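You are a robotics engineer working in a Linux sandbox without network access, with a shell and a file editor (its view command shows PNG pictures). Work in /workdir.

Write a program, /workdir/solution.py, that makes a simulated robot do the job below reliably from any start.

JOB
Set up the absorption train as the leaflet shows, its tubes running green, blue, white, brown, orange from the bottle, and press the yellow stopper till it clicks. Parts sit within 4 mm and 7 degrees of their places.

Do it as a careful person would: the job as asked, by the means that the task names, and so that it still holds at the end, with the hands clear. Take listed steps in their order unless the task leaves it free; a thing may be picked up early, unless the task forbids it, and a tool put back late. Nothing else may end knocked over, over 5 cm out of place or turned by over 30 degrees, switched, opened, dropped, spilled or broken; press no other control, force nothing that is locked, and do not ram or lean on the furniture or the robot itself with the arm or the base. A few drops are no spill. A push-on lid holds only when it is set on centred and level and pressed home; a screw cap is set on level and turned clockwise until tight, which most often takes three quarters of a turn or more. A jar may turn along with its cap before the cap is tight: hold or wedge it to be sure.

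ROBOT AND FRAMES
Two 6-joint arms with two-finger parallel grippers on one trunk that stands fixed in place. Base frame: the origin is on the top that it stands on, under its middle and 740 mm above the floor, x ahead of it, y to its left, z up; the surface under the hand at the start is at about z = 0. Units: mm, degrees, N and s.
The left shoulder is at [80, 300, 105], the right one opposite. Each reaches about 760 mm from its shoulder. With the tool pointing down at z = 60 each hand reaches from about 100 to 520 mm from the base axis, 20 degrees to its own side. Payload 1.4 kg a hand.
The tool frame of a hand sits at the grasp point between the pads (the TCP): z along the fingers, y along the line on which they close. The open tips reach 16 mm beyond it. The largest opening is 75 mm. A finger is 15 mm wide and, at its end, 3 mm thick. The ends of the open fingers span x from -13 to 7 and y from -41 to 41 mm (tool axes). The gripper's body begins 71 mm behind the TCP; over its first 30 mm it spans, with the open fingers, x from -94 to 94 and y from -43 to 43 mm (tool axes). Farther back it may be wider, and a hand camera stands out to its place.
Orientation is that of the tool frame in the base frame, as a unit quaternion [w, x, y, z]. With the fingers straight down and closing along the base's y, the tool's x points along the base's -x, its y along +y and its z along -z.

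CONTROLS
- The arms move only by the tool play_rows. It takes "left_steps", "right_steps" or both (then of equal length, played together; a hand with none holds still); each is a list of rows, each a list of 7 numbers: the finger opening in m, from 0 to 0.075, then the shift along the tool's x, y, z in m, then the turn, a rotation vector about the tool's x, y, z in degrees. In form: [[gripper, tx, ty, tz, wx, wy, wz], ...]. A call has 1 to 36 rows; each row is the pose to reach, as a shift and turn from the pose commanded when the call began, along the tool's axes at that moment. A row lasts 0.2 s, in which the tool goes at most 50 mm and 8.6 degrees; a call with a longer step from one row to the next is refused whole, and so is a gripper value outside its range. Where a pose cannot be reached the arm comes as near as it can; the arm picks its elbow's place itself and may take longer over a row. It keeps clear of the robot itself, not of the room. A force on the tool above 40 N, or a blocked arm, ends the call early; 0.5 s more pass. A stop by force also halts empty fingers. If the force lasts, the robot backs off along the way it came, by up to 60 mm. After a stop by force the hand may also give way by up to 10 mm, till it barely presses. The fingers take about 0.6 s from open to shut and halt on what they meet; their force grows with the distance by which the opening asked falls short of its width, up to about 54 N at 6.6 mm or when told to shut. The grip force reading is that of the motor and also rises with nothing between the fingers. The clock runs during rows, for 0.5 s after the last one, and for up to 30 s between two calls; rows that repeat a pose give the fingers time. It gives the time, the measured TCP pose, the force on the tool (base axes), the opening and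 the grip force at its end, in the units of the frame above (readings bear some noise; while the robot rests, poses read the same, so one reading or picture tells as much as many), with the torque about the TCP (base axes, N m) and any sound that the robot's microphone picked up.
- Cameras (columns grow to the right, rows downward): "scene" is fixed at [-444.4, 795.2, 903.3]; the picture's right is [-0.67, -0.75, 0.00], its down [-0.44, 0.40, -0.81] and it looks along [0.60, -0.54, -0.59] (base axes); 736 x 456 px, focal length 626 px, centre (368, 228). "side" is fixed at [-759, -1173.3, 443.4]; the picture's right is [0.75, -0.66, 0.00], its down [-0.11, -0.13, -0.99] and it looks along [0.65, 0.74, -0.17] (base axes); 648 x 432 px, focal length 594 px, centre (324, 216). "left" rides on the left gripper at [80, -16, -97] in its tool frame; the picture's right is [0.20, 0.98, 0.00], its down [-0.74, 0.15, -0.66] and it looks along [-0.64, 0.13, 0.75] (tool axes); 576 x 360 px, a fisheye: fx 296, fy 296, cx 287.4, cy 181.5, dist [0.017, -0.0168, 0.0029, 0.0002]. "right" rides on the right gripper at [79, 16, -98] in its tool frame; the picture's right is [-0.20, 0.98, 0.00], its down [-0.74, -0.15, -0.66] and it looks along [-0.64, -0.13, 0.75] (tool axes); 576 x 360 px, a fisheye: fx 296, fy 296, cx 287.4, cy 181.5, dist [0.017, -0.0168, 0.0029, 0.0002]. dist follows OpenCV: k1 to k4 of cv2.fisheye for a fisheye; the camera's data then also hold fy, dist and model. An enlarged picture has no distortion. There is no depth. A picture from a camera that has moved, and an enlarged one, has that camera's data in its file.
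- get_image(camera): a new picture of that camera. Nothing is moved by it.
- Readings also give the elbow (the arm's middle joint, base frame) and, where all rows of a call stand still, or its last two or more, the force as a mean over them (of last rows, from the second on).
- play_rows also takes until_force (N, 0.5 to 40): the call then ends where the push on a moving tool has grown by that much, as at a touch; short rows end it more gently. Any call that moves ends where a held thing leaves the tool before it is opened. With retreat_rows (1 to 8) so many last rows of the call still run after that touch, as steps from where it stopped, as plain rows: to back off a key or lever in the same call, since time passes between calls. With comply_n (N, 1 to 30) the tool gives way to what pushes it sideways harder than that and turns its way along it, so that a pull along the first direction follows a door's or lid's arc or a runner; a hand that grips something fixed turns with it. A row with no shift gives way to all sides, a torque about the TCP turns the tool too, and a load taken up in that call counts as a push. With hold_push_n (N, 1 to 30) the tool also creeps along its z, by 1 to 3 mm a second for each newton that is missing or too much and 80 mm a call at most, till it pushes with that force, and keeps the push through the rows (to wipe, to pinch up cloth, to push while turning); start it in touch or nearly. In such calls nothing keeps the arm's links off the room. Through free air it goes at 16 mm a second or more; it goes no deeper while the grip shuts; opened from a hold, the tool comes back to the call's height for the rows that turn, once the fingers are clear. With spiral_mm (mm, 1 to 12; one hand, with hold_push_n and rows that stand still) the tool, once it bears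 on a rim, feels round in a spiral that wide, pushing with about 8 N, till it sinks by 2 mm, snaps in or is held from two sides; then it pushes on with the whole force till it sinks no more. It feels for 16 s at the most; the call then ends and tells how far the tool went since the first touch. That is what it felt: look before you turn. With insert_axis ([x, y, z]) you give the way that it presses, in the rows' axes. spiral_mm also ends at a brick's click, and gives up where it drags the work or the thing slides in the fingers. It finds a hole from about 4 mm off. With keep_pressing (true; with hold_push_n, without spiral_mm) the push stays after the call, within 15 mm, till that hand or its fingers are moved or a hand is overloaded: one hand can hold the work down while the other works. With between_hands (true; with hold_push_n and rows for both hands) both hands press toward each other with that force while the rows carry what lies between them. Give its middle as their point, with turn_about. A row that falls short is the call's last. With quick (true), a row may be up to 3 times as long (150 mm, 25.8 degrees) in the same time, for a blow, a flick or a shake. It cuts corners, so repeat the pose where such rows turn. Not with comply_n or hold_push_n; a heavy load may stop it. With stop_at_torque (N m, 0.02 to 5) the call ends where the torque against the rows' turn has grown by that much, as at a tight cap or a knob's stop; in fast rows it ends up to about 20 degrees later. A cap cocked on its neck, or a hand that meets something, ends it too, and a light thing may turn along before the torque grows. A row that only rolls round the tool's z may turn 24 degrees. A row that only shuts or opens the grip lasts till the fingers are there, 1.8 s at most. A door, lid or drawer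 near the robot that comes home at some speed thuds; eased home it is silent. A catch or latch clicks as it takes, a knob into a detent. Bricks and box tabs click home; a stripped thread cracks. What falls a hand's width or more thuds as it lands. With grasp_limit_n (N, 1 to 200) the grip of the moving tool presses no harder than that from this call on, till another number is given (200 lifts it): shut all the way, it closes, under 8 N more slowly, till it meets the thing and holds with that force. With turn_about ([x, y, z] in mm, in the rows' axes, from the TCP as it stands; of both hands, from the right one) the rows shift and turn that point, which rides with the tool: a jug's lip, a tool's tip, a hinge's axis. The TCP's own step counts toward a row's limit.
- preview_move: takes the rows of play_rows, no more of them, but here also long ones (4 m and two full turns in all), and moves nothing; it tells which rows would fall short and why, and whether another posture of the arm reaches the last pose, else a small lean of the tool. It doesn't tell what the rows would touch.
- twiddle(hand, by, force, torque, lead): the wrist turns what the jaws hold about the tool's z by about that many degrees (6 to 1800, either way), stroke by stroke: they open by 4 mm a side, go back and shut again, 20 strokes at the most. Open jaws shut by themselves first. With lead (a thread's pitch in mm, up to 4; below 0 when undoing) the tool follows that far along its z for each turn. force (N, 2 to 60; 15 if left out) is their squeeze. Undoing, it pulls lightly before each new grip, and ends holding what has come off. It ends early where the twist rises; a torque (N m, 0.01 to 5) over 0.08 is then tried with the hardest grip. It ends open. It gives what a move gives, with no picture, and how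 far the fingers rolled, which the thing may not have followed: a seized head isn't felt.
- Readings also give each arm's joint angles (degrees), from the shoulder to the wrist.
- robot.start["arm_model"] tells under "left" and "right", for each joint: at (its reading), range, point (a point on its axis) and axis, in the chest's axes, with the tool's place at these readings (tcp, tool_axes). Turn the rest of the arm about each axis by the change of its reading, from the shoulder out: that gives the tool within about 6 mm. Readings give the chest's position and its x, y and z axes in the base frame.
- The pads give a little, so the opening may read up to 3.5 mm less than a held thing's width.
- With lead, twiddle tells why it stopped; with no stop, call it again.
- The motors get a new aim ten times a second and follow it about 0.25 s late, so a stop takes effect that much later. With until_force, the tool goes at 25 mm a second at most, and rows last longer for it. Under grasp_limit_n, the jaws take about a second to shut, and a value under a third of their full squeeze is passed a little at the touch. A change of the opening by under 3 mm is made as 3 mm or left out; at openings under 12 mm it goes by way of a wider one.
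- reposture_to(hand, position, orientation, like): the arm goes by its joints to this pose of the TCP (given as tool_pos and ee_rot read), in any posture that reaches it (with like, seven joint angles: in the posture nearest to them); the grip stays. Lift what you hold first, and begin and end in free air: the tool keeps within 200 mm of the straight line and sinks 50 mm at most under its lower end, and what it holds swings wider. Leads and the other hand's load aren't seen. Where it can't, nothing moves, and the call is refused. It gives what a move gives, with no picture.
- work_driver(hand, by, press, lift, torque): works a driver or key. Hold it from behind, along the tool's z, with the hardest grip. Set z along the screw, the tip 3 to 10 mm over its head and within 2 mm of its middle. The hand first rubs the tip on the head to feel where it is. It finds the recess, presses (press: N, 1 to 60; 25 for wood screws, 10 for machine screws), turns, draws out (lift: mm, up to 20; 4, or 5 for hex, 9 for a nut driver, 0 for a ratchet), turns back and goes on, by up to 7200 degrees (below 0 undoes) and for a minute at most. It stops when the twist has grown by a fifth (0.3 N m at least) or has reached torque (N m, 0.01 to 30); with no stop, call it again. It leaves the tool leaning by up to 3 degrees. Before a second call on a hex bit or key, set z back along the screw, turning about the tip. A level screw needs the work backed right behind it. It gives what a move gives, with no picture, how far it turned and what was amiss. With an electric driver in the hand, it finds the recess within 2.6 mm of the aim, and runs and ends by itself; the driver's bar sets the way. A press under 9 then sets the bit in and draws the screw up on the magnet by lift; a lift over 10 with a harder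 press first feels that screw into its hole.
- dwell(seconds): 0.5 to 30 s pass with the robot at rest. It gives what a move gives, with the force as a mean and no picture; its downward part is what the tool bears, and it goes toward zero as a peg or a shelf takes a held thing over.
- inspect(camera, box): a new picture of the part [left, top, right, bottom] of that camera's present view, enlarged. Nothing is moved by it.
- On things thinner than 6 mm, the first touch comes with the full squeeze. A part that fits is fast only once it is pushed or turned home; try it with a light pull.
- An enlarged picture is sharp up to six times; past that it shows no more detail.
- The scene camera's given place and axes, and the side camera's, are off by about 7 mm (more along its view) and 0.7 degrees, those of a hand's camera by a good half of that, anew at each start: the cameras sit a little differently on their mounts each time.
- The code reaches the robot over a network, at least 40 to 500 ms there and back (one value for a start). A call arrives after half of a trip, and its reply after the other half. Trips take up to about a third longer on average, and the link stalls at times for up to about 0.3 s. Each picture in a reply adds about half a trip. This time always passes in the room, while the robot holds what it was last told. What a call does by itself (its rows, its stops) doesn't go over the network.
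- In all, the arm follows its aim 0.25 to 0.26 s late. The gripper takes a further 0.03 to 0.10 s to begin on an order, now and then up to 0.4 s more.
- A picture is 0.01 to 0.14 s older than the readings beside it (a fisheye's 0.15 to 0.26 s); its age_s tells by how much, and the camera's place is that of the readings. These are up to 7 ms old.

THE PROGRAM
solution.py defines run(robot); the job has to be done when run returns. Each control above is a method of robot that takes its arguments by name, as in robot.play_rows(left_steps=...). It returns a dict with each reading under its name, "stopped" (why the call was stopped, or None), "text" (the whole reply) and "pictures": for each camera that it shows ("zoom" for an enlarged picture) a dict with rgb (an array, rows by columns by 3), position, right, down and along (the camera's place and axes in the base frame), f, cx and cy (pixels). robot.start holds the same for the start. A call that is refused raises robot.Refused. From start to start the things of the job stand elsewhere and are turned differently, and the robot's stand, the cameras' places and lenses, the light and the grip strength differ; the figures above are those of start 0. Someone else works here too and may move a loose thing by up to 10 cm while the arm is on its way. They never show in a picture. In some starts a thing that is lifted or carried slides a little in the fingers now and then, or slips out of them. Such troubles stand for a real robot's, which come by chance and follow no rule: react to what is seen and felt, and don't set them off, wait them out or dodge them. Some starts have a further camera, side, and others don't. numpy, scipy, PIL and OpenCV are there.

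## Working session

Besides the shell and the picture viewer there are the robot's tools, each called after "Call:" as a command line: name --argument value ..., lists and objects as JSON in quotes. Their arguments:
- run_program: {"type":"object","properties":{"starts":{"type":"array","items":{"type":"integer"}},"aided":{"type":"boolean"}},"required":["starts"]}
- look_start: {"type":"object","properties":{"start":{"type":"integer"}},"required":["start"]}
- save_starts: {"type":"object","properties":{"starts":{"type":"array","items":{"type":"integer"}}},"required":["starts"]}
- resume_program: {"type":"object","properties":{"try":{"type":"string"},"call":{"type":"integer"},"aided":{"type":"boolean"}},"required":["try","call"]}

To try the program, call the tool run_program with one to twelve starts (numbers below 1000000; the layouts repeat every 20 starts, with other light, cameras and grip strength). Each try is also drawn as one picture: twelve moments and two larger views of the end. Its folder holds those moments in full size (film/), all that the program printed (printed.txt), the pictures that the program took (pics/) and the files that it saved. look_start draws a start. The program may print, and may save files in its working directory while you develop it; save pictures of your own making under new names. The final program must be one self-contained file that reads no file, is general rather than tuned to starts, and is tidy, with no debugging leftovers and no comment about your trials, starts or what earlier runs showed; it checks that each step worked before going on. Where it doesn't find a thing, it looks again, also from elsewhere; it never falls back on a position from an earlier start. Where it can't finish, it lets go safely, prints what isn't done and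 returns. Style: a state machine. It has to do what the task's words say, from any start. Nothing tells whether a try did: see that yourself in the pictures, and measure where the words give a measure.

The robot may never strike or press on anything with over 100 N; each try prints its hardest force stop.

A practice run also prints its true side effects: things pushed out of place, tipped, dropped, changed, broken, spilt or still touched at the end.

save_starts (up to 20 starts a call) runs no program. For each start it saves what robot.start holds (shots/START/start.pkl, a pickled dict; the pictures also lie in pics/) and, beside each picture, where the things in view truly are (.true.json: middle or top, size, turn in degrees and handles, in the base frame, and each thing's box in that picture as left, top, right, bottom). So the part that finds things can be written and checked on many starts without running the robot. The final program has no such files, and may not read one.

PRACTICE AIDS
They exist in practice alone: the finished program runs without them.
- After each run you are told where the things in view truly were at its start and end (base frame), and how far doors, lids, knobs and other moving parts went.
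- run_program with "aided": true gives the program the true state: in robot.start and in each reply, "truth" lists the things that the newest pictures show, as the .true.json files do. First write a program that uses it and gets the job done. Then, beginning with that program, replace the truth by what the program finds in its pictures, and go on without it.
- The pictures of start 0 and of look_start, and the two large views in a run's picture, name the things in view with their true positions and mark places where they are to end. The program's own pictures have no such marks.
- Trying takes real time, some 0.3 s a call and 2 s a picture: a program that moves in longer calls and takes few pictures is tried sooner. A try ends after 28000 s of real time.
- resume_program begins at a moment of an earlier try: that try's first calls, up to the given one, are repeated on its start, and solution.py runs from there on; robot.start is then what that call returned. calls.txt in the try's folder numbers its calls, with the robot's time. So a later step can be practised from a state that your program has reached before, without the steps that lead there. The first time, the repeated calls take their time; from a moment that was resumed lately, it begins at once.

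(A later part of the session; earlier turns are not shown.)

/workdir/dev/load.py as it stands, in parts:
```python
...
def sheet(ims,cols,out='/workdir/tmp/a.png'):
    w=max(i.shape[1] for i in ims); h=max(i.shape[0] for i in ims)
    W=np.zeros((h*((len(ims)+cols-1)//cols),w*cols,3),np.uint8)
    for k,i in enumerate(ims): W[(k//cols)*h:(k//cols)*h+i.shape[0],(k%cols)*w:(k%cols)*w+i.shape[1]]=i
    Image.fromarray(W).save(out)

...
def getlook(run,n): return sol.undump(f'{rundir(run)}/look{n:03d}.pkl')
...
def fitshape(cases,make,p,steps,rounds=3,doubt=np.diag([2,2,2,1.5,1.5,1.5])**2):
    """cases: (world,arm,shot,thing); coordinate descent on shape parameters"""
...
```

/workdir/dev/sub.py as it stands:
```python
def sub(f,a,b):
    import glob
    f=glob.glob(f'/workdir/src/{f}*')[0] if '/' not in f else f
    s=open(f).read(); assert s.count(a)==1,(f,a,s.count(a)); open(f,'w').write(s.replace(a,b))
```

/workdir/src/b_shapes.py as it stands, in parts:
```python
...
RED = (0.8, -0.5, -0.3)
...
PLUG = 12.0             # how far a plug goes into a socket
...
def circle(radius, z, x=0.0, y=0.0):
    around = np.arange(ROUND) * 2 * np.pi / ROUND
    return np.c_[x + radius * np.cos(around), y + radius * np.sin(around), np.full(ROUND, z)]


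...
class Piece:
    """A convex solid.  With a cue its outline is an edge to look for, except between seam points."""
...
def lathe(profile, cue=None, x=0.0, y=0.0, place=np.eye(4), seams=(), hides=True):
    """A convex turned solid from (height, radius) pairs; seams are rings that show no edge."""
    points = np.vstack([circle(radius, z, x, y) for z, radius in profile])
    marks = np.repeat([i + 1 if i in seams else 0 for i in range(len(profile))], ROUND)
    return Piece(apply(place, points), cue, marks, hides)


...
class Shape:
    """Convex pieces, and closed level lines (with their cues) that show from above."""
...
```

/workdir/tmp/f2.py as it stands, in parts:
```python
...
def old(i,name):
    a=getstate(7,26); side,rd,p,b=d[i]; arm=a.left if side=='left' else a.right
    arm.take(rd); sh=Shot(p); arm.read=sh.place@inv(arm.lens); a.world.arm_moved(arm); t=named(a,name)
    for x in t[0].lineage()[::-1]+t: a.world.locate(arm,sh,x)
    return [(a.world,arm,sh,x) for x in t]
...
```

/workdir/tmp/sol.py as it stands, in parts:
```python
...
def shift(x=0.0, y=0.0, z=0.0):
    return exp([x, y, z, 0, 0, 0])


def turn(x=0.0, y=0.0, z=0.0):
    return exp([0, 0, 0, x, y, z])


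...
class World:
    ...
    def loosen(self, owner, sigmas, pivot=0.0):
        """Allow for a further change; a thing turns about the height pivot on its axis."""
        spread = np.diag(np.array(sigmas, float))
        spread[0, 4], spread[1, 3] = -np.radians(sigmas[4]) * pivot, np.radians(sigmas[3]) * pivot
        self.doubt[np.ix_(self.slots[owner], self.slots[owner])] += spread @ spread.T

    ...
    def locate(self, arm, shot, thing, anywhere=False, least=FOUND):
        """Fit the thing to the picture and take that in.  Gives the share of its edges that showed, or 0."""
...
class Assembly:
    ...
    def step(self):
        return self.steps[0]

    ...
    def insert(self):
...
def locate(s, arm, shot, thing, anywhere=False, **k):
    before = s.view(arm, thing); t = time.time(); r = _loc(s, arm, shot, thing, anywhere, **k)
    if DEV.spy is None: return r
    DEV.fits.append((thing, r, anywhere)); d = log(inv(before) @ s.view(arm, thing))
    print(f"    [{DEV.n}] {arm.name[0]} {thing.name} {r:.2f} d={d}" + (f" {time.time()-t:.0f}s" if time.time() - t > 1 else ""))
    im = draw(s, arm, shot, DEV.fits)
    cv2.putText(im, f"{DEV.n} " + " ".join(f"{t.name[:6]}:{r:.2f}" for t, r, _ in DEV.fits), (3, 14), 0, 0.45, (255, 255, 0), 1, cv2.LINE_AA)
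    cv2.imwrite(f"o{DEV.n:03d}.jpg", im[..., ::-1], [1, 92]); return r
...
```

View /workdir/tmp/a.png

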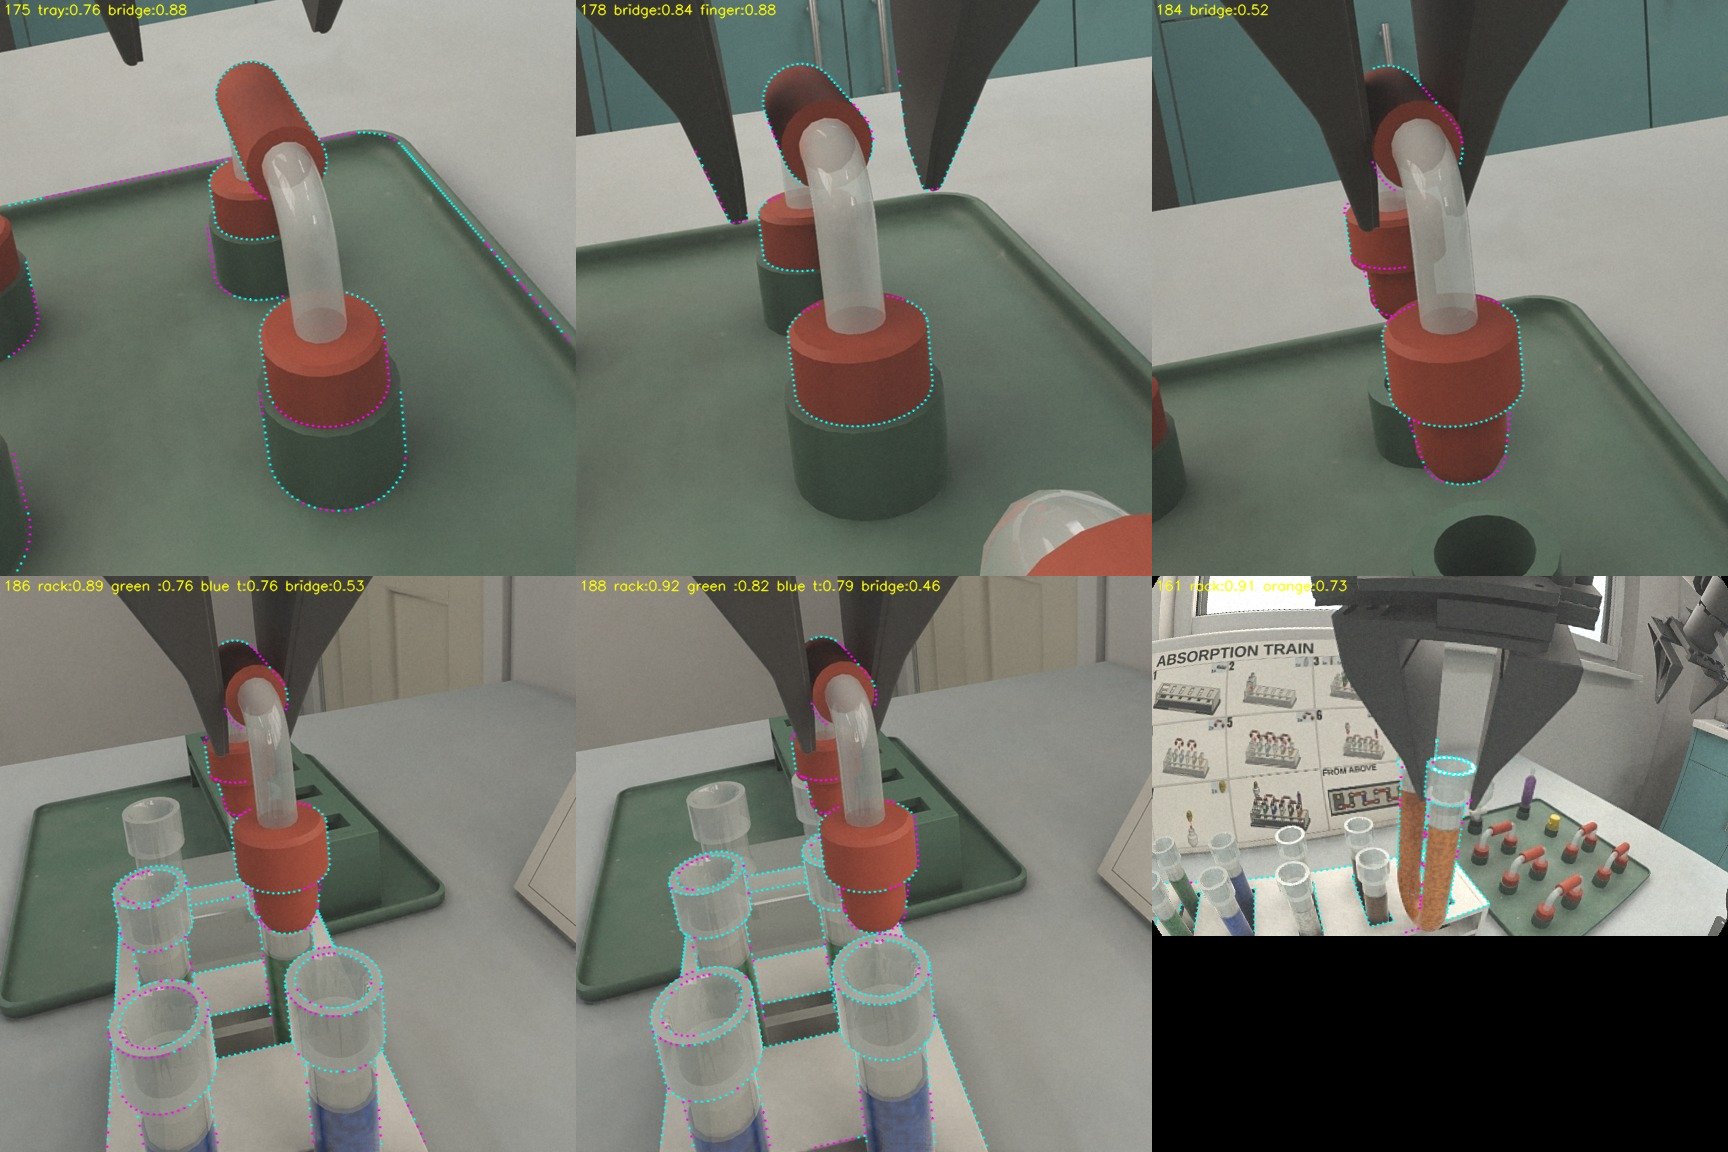

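```bash
cd /workdir && cat > tmp/f4.py <<'E'
import sys; sys.path.insert(0,'dev'); sys.path.insert(0,'tmp')
from f2 import *
def cur(r,n):
    a,arm,sh=getlook(r,n); t=a.step.part; a.world.locate(arm,sh,t); return [(a.world,arm,sh,t)]
cases=sum([cur(13,n) for n in(184,186,188,175,178)],[])+old(31,'bridge')[2:]+old(37,'bridge')[2:]
def make(r0,z1,r1,r2,z2,rc,z3,ch,sr,sl,sz,sch):
    S=Shape([lathe([(-sl,sr-sch),(sch-sl,sr),(sl-sch,sr),(sl,sr-sch)],RED,place=shift(z=sz)@turn(y=90))]+[Piece(np.vstack([circle(4,z3,x),circle(4,40,x),circle(4,48,0.7*x)])) for x in(-25,25)])
    for x in(-25,25): S=S+Shape([lathe([(0,r0),(z1,r1),(z2,r2)],RED,x,seams=[2]),lathe([(z2,rc),(z3-ch,rc),(z3,rc-ch)],RED,x)])
    return S
ims=fitshape(cases,make,dict(r0=5.5,z1=4,r1=7.5,r2=7.7,z2=12,rc=9.5,z3=21,ch=1,sr=6.5,sl=15,sz=44,sch=0.1),dict(r0=.3,z1=.5,r1=.2,r2=.2,z2=.3,z3=.3,ch=.25,sr=.15,sl=.5,sz=.3,rc=.1),5,np.diag([3,2,2,2,2,2])**2)
sheet(ims[:6],3)
E
python3 tmp/f4.py
```

```text
0.739 {'r0': 5.2, 'z1': 5.0, 'r1': 6.9, 'r2': 7.1, 'z2': 12, 'rc': 9.5, 'z3': 21.9, 'ch': 0.75, 'sr': 6.5, 'sl': 15, 'sz': 44, 'sch': 0.1}
0.749 {'r0': 5.56, 'z1': 5.0, 'r1': 6.66, 'r2': 6.86, 'z2': 12, 'rc': 9.5, 'z3': 21.9, 'ch': 0.75, 'sr': 6.5, 'sl': 15, 'sz': 44, 'sch': 0.1}
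0.751 {'r0': 5.56, 'z1': 4.46, 'r1': 6.73, 'r2': 6.86, 'z2': 12, 'rc': 9.5, 'z3': 21.79, 'ch': 0.66, 'sr': 6.5, 'sl': 15, 'sz': 44, 'sch': 0.1}
0.756 {'r0': 5.5, 'z1': 4.14, 'r1': 6.73, 'r2': 6.86, 'z2': 12, 'rc': 9.48, 'z3': 21.79, 'ch': 0.66, 'sr': 6.47, 'sl': 15, 'sz': 44, 'sch': 0.1}
0.762 {'r0': 5.38, 'z1': 3.95, 'r1': 6.68, 'r2': 6.78, 'z2': 12, 'rc': 9.45, 'z3': 21.79, 'ch': 0.66, 'sr': 6.47, 'sl': 15, 'sz': 44, 'sch': 0.1}
```

View /workdir/tmp/a.png

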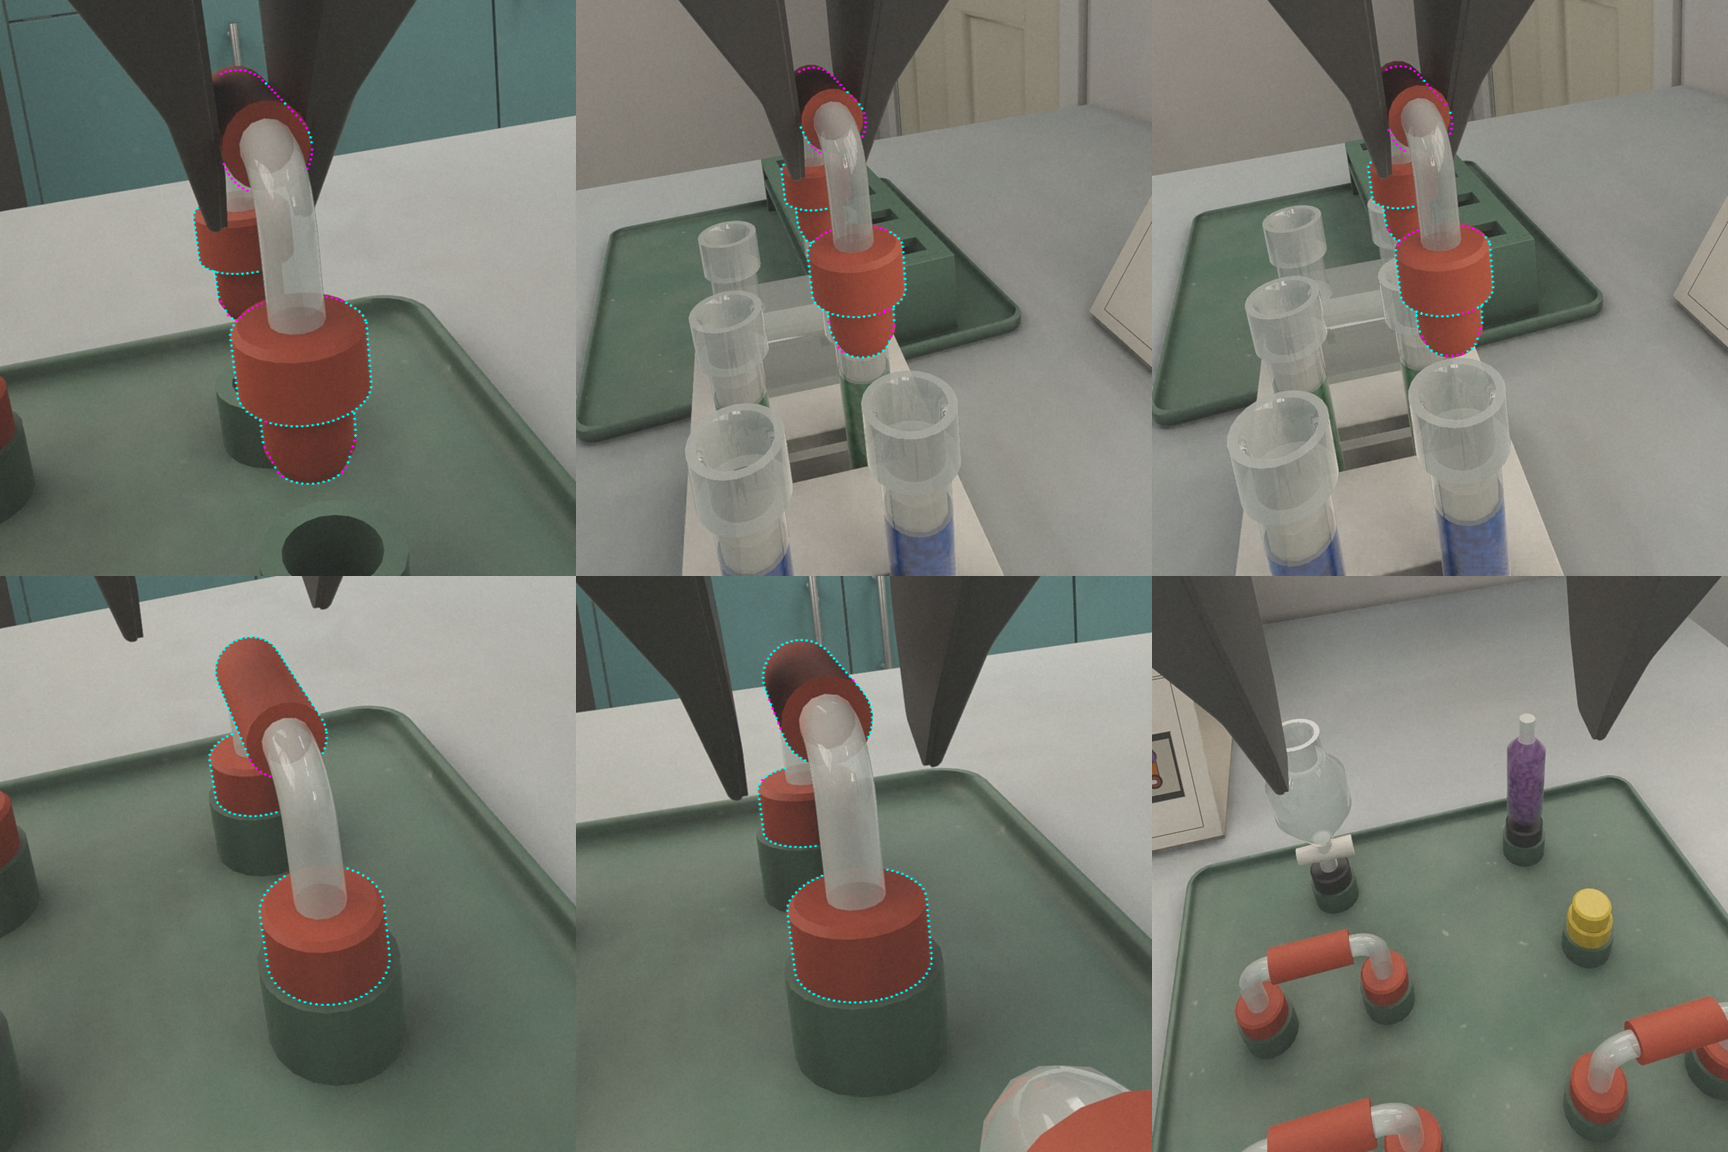

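```bash
cd /workdir && python3 - <<'E'
import sys; sys.path.insert(0,'/workdir/dev')
from sub import sub
sub('b_','''    return Shape([lathe([(0, 6.0), (PLUG, 8.0)], cue, x, seams=[1]),
                  lathe([(PLUG, 9.5), (PLUG + 9, 9.5)], cue, x)])''','''    return Shape([lathe([(0, 5.2), (3, 7.0), (PLUG, 7.0)], cue, x, seams=[2]),
                  lathe([(PLUG, 9.5), (PLUG + 9, 9.5), (PLUG + 10, 8.5)], cue, x)])''')
E
python3 - <<'E'
s=open('/workdir/tmp/f4.py').read()
s=s.replace("t=a.step.part; a.world.locate","t=a.step.part; a.world.loosen(t,[2,1,1,1,1,1],44); a.world.locate")
s=s.replace("r0=5.5,z1=4,r1=7.5,r2=7.7,z2=12,rc=9.5,z3=21","r0=5.2,z1=3,r1=7,r2=7,z2=12,rc=9.5,z3=22").replace("+old(31,'bridge')[2:]+old(37,'bridge')[2:]","+old(31,'bridge')[3:]+old(37,'bridge')[3:]").replace("sheet(ims[:6],3)","sheet([ims[0],ims[2],ims[-1]],3)")
open('/workdir/tmp/f4.py','w').write(s)
E
python3 tmp/f4.py
```

```text
0.813 {'r0': 5.8, 'z1': 3.5, 'r1': 6.8, 'r2': 6.6, 'z2': 12, 'rc': 9.5, 'z3': 22, 'ch': 1, 'sr': 6.5, 'sl': 15, 'sz': 44, 'sch': 0.1}
0.83 {'r0': 5.44, 'z1': 2.9, 'r1': 6.68, 'r2': 6.6, 'z2': 12, 'rc': 9.44, 'z3': 22, 'ch': 0.85, 'sr': 6.5, 'sl': 15, 'sz': 44, 'sch': 0.1}
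0.839 {'r0': 5.22, 'z1': 3.08, 'r1': 6.61, 'r2': 6.6, 'z2': 12, 'rc': 9.44, 'z3': 22, 'ch': 0.85, 'sr': 6.45, 'sl': 15, 'sz': 44.11, 'sch': 0.1}
0.842 {'r0': 5.16, 'z1': 2.97, 'r1': 6.65, 'r2': 6.6, 'z2': 12, 'rc': 9.44, 'z3': 22, 'ch': 0.85, 'sr': 6.45, 'sl': 15, 'sz': 44.11, 'sch': 0.1}
0.842 {'r0': 5.16, 'z1': 2.97, 'r1': 6.65, 'r2': 6.6, 'z2': 12, 'rc': 9.44, 'z3': 22, 'ch': 0.85, 'sr': 6.45, 'sl': 15, 'sz': 44.11, 'sch': 0.1}
```

View /workdir/tmp/a.png

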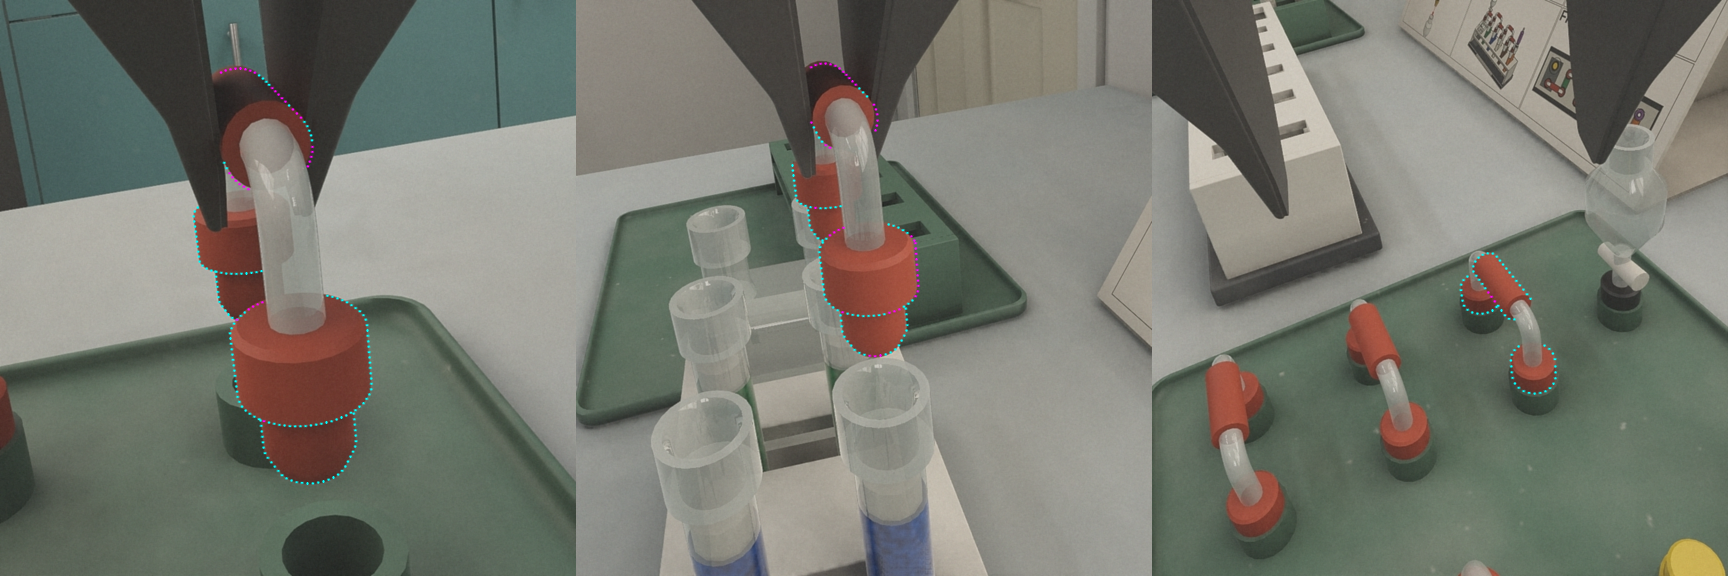

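```bash
cd /workdir; ls; wc -l src/*.py dev/*.py; ls runs; ls runs/013_start0 | head -100
```

```text
dev
pics
runs
shots
solution.py
src
start0
tmp
   97 src/a_geometry.py
  225 src/b_shapes.py
  142 src/c_vision.py
  118 src/d_arm.py
  147 src/e_world.py
  133 src/f_planning.py
   88 src/g_motion.py
  292 src/h_task.py
   32 dev/base.py
    6 dev/build.py
    4 dev/exp.py
   38 dev/kin.py
   11 dev/lay.py
   49 dev/load.py
   13 dev/m.py
   12 dev/mont.py
    4 dev/sub.py
  102 dev/tail.py
  125 dev/vis.py
 1638 total
002_start3
003_start0
004_start0
005_start0
006_start0
007_start0
008_start0
009_start0
010_start0
011_start0
012_start0
013_start0
calls.txt
film
film.png
look058.pkl
look061.pkl
look066.pkl
look068.pkl
look070.pkl
look077.pkl
look081.pkl
look083.pkl
look086.pkl
look092.pkl
look094.pkl
look096.pkl
look101.pkl
look105.pkl
look107.pkl
look109.pkl
look114.pkl
look116.pkl
look118.pkl
look122.pkl
look126.pkl
look128.pkl
look131.pkl
look136.pkl
look138.pkl
look140.pkl
look146.pkl
look150.pkl
look152.pkl
look155.pkl
look159.pkl
look161.pkl
look163.pkl
look168.pkl
look172.pkl
look175.pkl
look178.pkl
look184.pkl
look186.pkl
look188.pkl
moves.pkl
o058.jpg
o061.jpg
o066.jpg
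o068.jpg
o070.jpg
o077.jpg
o081.jpg
o083.jpg
o086.jpg
o092.jpg
o094.jpg
o096.jpg
o101.jpg
o105.jpg
o107.jpg
o109.jpg
o114.jpg
o116.jpg
o118.jpg
o122.jpg
o126.jpg
o128.jpg
o131.jpg
o136.jpg
o138.jpg
o140.jpg
o146.jpg
o150.jpg
o152.jpg
o155.jpg
o159.jpg
o161.jpg
o163.jpg
o168.jpg
o172.jpg
o175.jpg
o178.jpg
o184.jpg
o186.jpg
o188.jpg
pics
printed.txt
solution.py
state056.pkl
state058.pkl
state064.pkl
state066.pkl
state068.pkl
state077.pkl
state080.pkl
state081.pkl
state083.pkl
state090.pkl
state092.pkl
state094.pkl
state101.pkl
```

```bash
cd /workdir; cat src/a_*.py src/b_*.py
```

```text
"""Set up the absorption train as the leaflet shows.

The arms' readings are some millimetres and degrees off, so all fine work is
done by sight.  Edge models of the kit are fitted to the hand cameras'
pictures, and one Kalman filter holds the places of all things together with
the errors of both arms.  A state machine takes the parts one by one:
look, grasp, carry, align, insert, release, check.

Units are mm, degrees and N.  Poses are 4 x 4 matrices.
"""
import enum
import functools
import itertools

import cv2
import numpy as np
from numpy.linalg import inv, norm
from scipy.spatial import ConvexHull, cKDTree
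from scipy.spatial.transform import Rotation

RANDOM = np.random.default_rng(0)


# ----------------------------------------------------------------- geometry

def pose(rotation, position):
    matrix = np.eye(4)
    matrix[:3, :3] = Rotation.from_matrix(rotation).as_matrix()
    matrix[:3, 3] = position
    return matrix


def exp(steps):
    """Pose (or poses) from a shift and a rotation vector."""
    steps = np.asarray(steps, float)
    matrix = np.zeros(steps.shape[:-1] + (4, 4))
    matrix[..., :3, :3] = Rotation.from_rotvec(steps[..., 3:], degrees=True).as_matrix()
    matrix[..., :3, 3] = steps[..., :3]
    matrix[..., 3, 3] = 1
    return matrix


def log(matrix):
    turned = Rotation.from_matrix(matrix[..., :3, :3]).as_rotvec(degrees=True)
    return np.concatenate([matrix[..., :3, 3], turned], axis=-1)


def shift(x=0.0, y=0.0, z=0.0):
    return exp([x, y, z, 0, 0, 0])


def turn(x=0.0, y=0.0, z=0.0):
    return exp([0, 0, 0, x, y, z])


def rotate(matrix, vectors):
    return vectors @ np.swapaxes(matrix[..., :3, :3], -1, -2)


def apply(matrix, points):
    return rotate(matrix, points) + matrix[..., None, :3, 3]


def unit(vectors):
    return vectors / (norm(vectors, axis=-1, keepdims=True) + 1e-9)


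def angle(a, b):
    return np.degrees(np.arccos(np.clip(unit(a) @ unit(b), -1, 1)))


def heading(vector):
    return np.degrees(np.arctan2(vector[1], vector[0]))


def difference(a, b):
    """Shift and turn, in base axes, that take the pose a to the pose b."""
    return np.r_[b[:3, 3] - a[:3, 3], log(b @ inv(a))[3:]]


def displaced(matrix, step):
    """The pose moved by a shift and a turn in base axes."""
    return pose(exp(step)[:3, :3] @ matrix[:3, :3], matrix[:3, 3] + step[:3])


def between(a, b, stride, swing):
    """Evenly spaced poses on the straight way from a to b, without a."""
    step = log(inv(a) @ b)
    count = int(max(norm(step[:3]) / stride, norm(step[3:]) / swing)) + 1
    return a @ exp(np.arange(1, count + 1)[:, None] / count * step)


def pointing(azimuth, tilt):
    """The tool leaning from straight down toward an azimuth, its fingers closing level."""
    return turn(z=azimuth) @ turn(y=180 - tilt)


# ------------------------------------------------------- models of the things

# What grows across an edge toward its inner side, as weights of red, green and blue.
ANY = (0.0, 0.0, 0.0)
LIGHT = (0.58, 0.58, 0.58)
DARK = (-0.58, -0.58, -0.58)
RED = (0.8, -0.5, -0.3)
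YELLOW = (0.45, 0.35, -0.8)
PURPLE = (0.4, -1.2, 0.5)

ROUND = 32
PITCH = 50.0            # from slot to slot in the rack, and from plug to plug on a bridge
NECK = 19.0             # from the middle of a tube or the bottle to either socket
HEIGHT = 120.0          # of a tube and of the bottle
PLUG = 12.0             # how far a plug goes into a socket
RACK_FLOOR, RACK_TOP = 17.0, 81.0
TRAY_FLOOR, STAND_TOP, CUP_TOP = 4.0, 53.5, 17.0
STAND_SLOTS = [shift(46.0 * i, 0, TRAY_FLOOR) for i in range(-2, 3)]
BRIDGE_CUPS = [(58, -85), (58, -25), (-58, -85), (-58, -25), (-58, 35)]
GUARD_CUP, FUNNEL_CUP, STOPPER_CUP = (50, 95), (-50, 95), (58, 35)


def circle(radius, z, x=0.0, y=0.0):
    around = np.arange(ROUND) * 2 * np.pi / ROUND
    return np.c_[x + radius * np.cos(around), y + radius * np.sin(around), np.full(ROUND, z)]


def rectangle(length, width, z, x=0.0, y=0.0):
    corners = np.array([(-1, -1, 0), (1, -1, 0), (1, 1, 0), (-1, 1, 0)])
    return corners * (length / 2, width / 2, 0) + (x, y, z)


class Piece:
    """A convex solid.  With a cue its outline is an edge to look for, except between seam points."""

    def __init__(self, points, cue=None, seams=None, hides=True):
        self.points = np.asarray(points, float)
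        self.cue, self.hides = cue, hides
        self.seams = np.zeros(len(self.points), int) if seams is None else seams
        self.centre = (self.points.max(0) + self.points.min(0)) / 2
        self.radius = norm(self.points - self.centre, axis=1).max()
        self.planes = np.unique(ConvexHull(self.points).equations.round(3), axis=0)

    def outline(self, eye):
        """The outline seen from the eye, counter-clockwise, as starts and ends of segments."""
        along = unit(self.centre - eye)
        right = unit(np.cross(along, (0.013, 0.021, 1)))
        seen = (self.points - eye) @ np.c_[right, np.cross(right, along), along]
        if seen[:, 2].min() < 5:
            return np.zeros((0, 3)), np.zeros((0, 3))
        first = cv2.convexHull(np.float32(1000 * seen[:, :2] / seen[:, 2:]), returnPoints=False)[:, 0]
        second = np.roll(first, -1)
        real = (self.seams[first] == 0) | (self.seams[first] != self.seams[second])
        return self.points[first[real]], self.points[second[real]]

    def blocks(self, eye, points):
        """For each point, whether the piece lies between it and the eye."""
        height = self.planes[:, :3] @ eye + self.planes[:, 3] + 0.1
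        rate = (points - eye) @ self.planes[:, :3].T
        crossing = -height / np.where(np.abs(rate) < 1e-9, 1e-9, rate)
        enters = np.where(rate < 0, crossing, 0).max(1)
        leaves = np.where(rate >= 0, crossing, 1).min(1)
        return enters < np.minimum(leaves, 0.997)


def lathe(profile, cue=None, x=0.0, y=0.0, place=np.eye(4), seams=(), hides=True):
    """A convex turned solid from (height, radius) pairs; seams are rings that show no edge."""
    points = np.vstack([circle(radius, z, x, y) for z, radius in profile])
    marks = np.repeat([i + 1 if i in seams else 0 for i in range(len(profile))], ROUND)
    return Piece(apply(place, points), cue, marks, hides)


def block(length, width, low, high, cue=None, x=0.0, y=0.0, corner=0.0, bevel=0.0, hides=True):
    """A box with rounded upright corners and bevelled top and bottom."""
    layers = [(low, bevel), (low + 0.3 * bevel, 0.3 * bevel), (low + bevel, 0),
              (high - bevel, 0), (high - 0.3 * bevel, 0.3 * bevel), (high, bevel)]
    points = [circle(corner - inset, z, cx, cy)[::2] for z, inset in layers
              for cx, cy, _ in rectangle(length - 2 * corner, width - 2 * corner, 0, x, y)]
    points = np.unique(np.vstack(points).round(3), axis=0)
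    return Piece(points[ConvexHull(points).vertices], cue, hides=hides)


def cover(pieces, gap):
    """Points that cover the surfaces of the pieces, about a gap apart."""
    found = []
    for piece in pieces:
        for corners in piece.points[ConvexHull(piece.points).simplices]:
            n = int(1.5 * norm(corners - np.roll(corners, 1, 0), axis=1).max() / gap) + 1
            i, j = np.triu_indices(n + 1)
            found.append(np.c_[i, j - i, n - j] / n @ corners)
    found = np.vstack(found)
    found = found[np.argsort(-norm(found - found.mean(0), axis=1))]
    return found[np.unique(np.floor(found / gap) @ (1, 1e3, 1e6), return_index=True)[1]]


class Shape:
    """Convex pieces, and closed level lines (with their cues) that show from above."""

    def __init__(self, pieces, lines=()):
        self.pieces, self.lines = list(pieces), list(lines)

    def __add__(self, other):
        return Shape(self.pieces + other.pieces, self.lines + other.lines)

    def edges(self, eye, spacing):
        """Rows of point, direction and cue along the edges, an angle of spacing (rad) apart."""
        runs = [(*piece.outline(eye), piece.cue) for piece in self.pieces if piece.cue]
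        runs += [(line, np.roll(line, -1, 0), cue) for line, cue in self.lines if eye[2] > line[0, 2] + 8]
        rows = [np.zeros((0, 9))]
        for start, end, cue in runs:
            reach = np.r_[0, np.cumsum(norm(unit(end - eye) - unit(start - eye), axis=1))]
            marks = np.arange(spacing / 2, reach[-1], spacing)
            i = np.searchsorted(reach, marks) - 1
            share = (marks - reach[i]) / (reach[i + 1] - reach[i])
            step = end[i] - start[i]
            rows.append(np.c_[start[i] + share[:, None] * step, unit(step), np.tile(cue, (len(i), 1))])
        return np.vstack(rows)

    def skin(self):
        return cover(self.pieces, 5)


def socket(top, y=0.0):
    return Shape([lathe([(top - 14, 10.5), (top, 10.5)], ANY, y=y, seams=[1])],
                 [(circle(10.5, top, y=y), LIGHT), (circle(8.3, top, y=y), DARK)])


def plug(cue, x=0.0):
    return Shape([lathe([(0, 5.2), (3, 7.0), (PLUG, 7.0)], cue, x, seams=[2]),
                  lathe([(PLUG, 9.5), (PLUG + 9, 9.5), (PLUG + 10, 8.5)], cue, x)])


def tube_shape():
    limbs = [lathe([(27, 8), (106, 8)], ANY, y=y, seams=[0, 1]) for y in (-NECK, NECK)]
    bend = Piece([point for a in range(0, 181, 30)
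                  for point in apply(shift(z=27) @ turn(x=-a), circle(8, 0, y=NECK)[::4])])
    return Shape(limbs + [bend]) + socket(HEIGHT, -NECK) + socket(HEIGHT, NECK)


def bottle_shape():
    body = block(40.3, 62.4, 0, 86.5, ANY, corner=5.3, bevel=3.3, hides=False)
    filling = block(34, 56, 2.5, 18.6, LIGHT, corner=4, bevel=3)
    necks = [lathe([(92, 8.6), (106, 8.6)], ANY, y=y, seams=[0, 1], hides=False) for y in (-NECK, NECK)]
    return Shape([body, filling] + necks) + socket(HEIGHT, -NECK) + socket(HEIGHT, NECK)


def bridge_shape():
    sleeve = lathe([(-15, 6.5), (15, 6.5)], RED, place=shift(z=44) @ turn(y=90))
    legs = [Piece(np.vstack([circle(4.5, 21, x), circle(4.5, 40, x), circle(4.5, 48, 0.7 * x)]))
            for x in (-PITCH / 2, PITCH / 2)]
    return Shape([sleeve] + legs) + plug(RED, -PITCH / 2) + plug(RED, PITCH / 2)


def funnel_shape():
    bulb = lathe([(40, 4), (61, 17), (75, 17), (88, 10)], ANY, seams=[0, 3])
    cock = lathe([(-13, 4.5), (13, 4.5)], place=shift(z=32) @ turn(y=90))
    return Shape([bulb, cock, lathe([(21, 4), (40, 4)])]) + plug(DARK) + socket(104)


def guard_shape():
    return Shape([lathe([(21, 6), (28, 9), (70, 9), (76, 4)], PURPLE, seams=[0]),
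                  lathe([(76, 3.5), (88, 3.5)], ANY, seams=[0])]) + plug(DARK)


def stopper_shape():
    return Shape([lathe([(21, 8), (31, 8)], YELLOW, seams=[0])]) + plug(YELLOW)


def rack_shape():
    holes = [rectangle(41.2, 63.4, RACK_TOP, -2.5 * PITCH)]
    holes += [rectangle(17, 55, RACK_TOP, (i - 1.5) * PITCH) for i in range(5)]
    return Shape([block(315.8, 79.8, RACK_FLOOR, RACK_TOP), block(324, 100, 0, 15, DARK, corner=2, bevel=1.5)],
                 [(hole, DARK) for hole in holes] + [(rectangle(315.8, 79.8, RACK_TOP), LIGHT)])


def stand_shape():
    holes = [(rectangle(18.3, 56.5, STAND_TOP, slot[0, 3]), ANY) for slot in STAND_SLOTS]
    return Shape([block(225, 80, TRAY_FLOOR, STAND_TOP),
                  block(250.4, 260.6, 0, 9, DARK, y=-50, corner=12, bevel=2, hides=False)],
                 holes + [(rectangle(225.4, 80.4, STAND_TOP), ANY)])


def tray_shape():
    spots = [(x + side * PITCH / 2, y) for x, y in BRIDGE_CUPS for side in (-1, 1)]
    spots += [GUARD_CUP, FUNNEL_CUP, STOPPER_CUP]
    cups = [lathe([(TRAY_FLOOR, 11), (CUP_TOP, 11)], DARK, x, y, seams=[1]) for x, y in spots]
    return Shape(cups + [block(250, 260, 0, 9, DARK, corner=12, bevel=2, hides=False)])


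TUBE, BOTTLE, BRIDGE = tube_shape(), bottle_shape(), bridge_shape()
FUNNEL, GUARD, STOPPER = funnel_shape(), guard_shape(), stopper_shape()
RACK, STAND, TRAY = rack_shape(), stand_shape(), tray_shape()

# A finger as (x, thickness, z) in tool axes, from its tip back.
FINGER = [[(6, 2.8, 15), (-6.1, 2.8, 15), (6.1, 6.3, -5), (-23, 6.3, -5)],
          [(6.1, 6.3, -5), (-23, 6.3, -5), (9, 24, -62), (-62, 10, -62)]]
HAND_BODY = [block(70, 96, -95, -71, x=-10), lathe([(-200, 33), (-92, 33)]), block(80, 70, -215, -135, x=-45)]



class Fingers(Shape):
    """A hand at a given opening.  The fingertips' edges tie its camera to the tool."""

    def __init__(self, opening):
        self.half = opening / 2
        super().__init__(Piece([(x, side * (self.half + y), z) for x, thick, z in part for y in (0, thick)])
                         for part in FINGER for side in (-1, 1))

    def edges(self, eye, spacing):
        corners = np.array([(6.1, 6.3, -5), (6, 2.8, 15), (6, 0, 15), (-6.1, 0, 15), (-31.7, 0.7, -15)])
        rows = []
        for side in (-1, 1):
            line = (corners + (0, self.half, 0)) * (1, side, 1)
            for start, end, count in zip(line, line[1:], (12, 3, 6, 16)):
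                points = start + (np.arange(count)[:, None] + 0.5) / count * (end - start)
                rows.append(np.c_[points, np.tile(np.r_[side * unit(end - start), DARK], (count, 1))])
        return np.vstack(rows)


FINGER_SKIN, BODY_SKIN = cover(Fingers(0).pieces[1::2], 5), cover(HAND_BODY, 14)
CAMERA_SKIN = cover([lathe([(-22, 14), (3, 14)])], 7)
TRUNK_SKIN = cover([lathe([(0, 50), (500, 35)])] + [lathe([(0, 50), (110, 50)], x=60, y=y) for y in (-300, 300)], 10)
```

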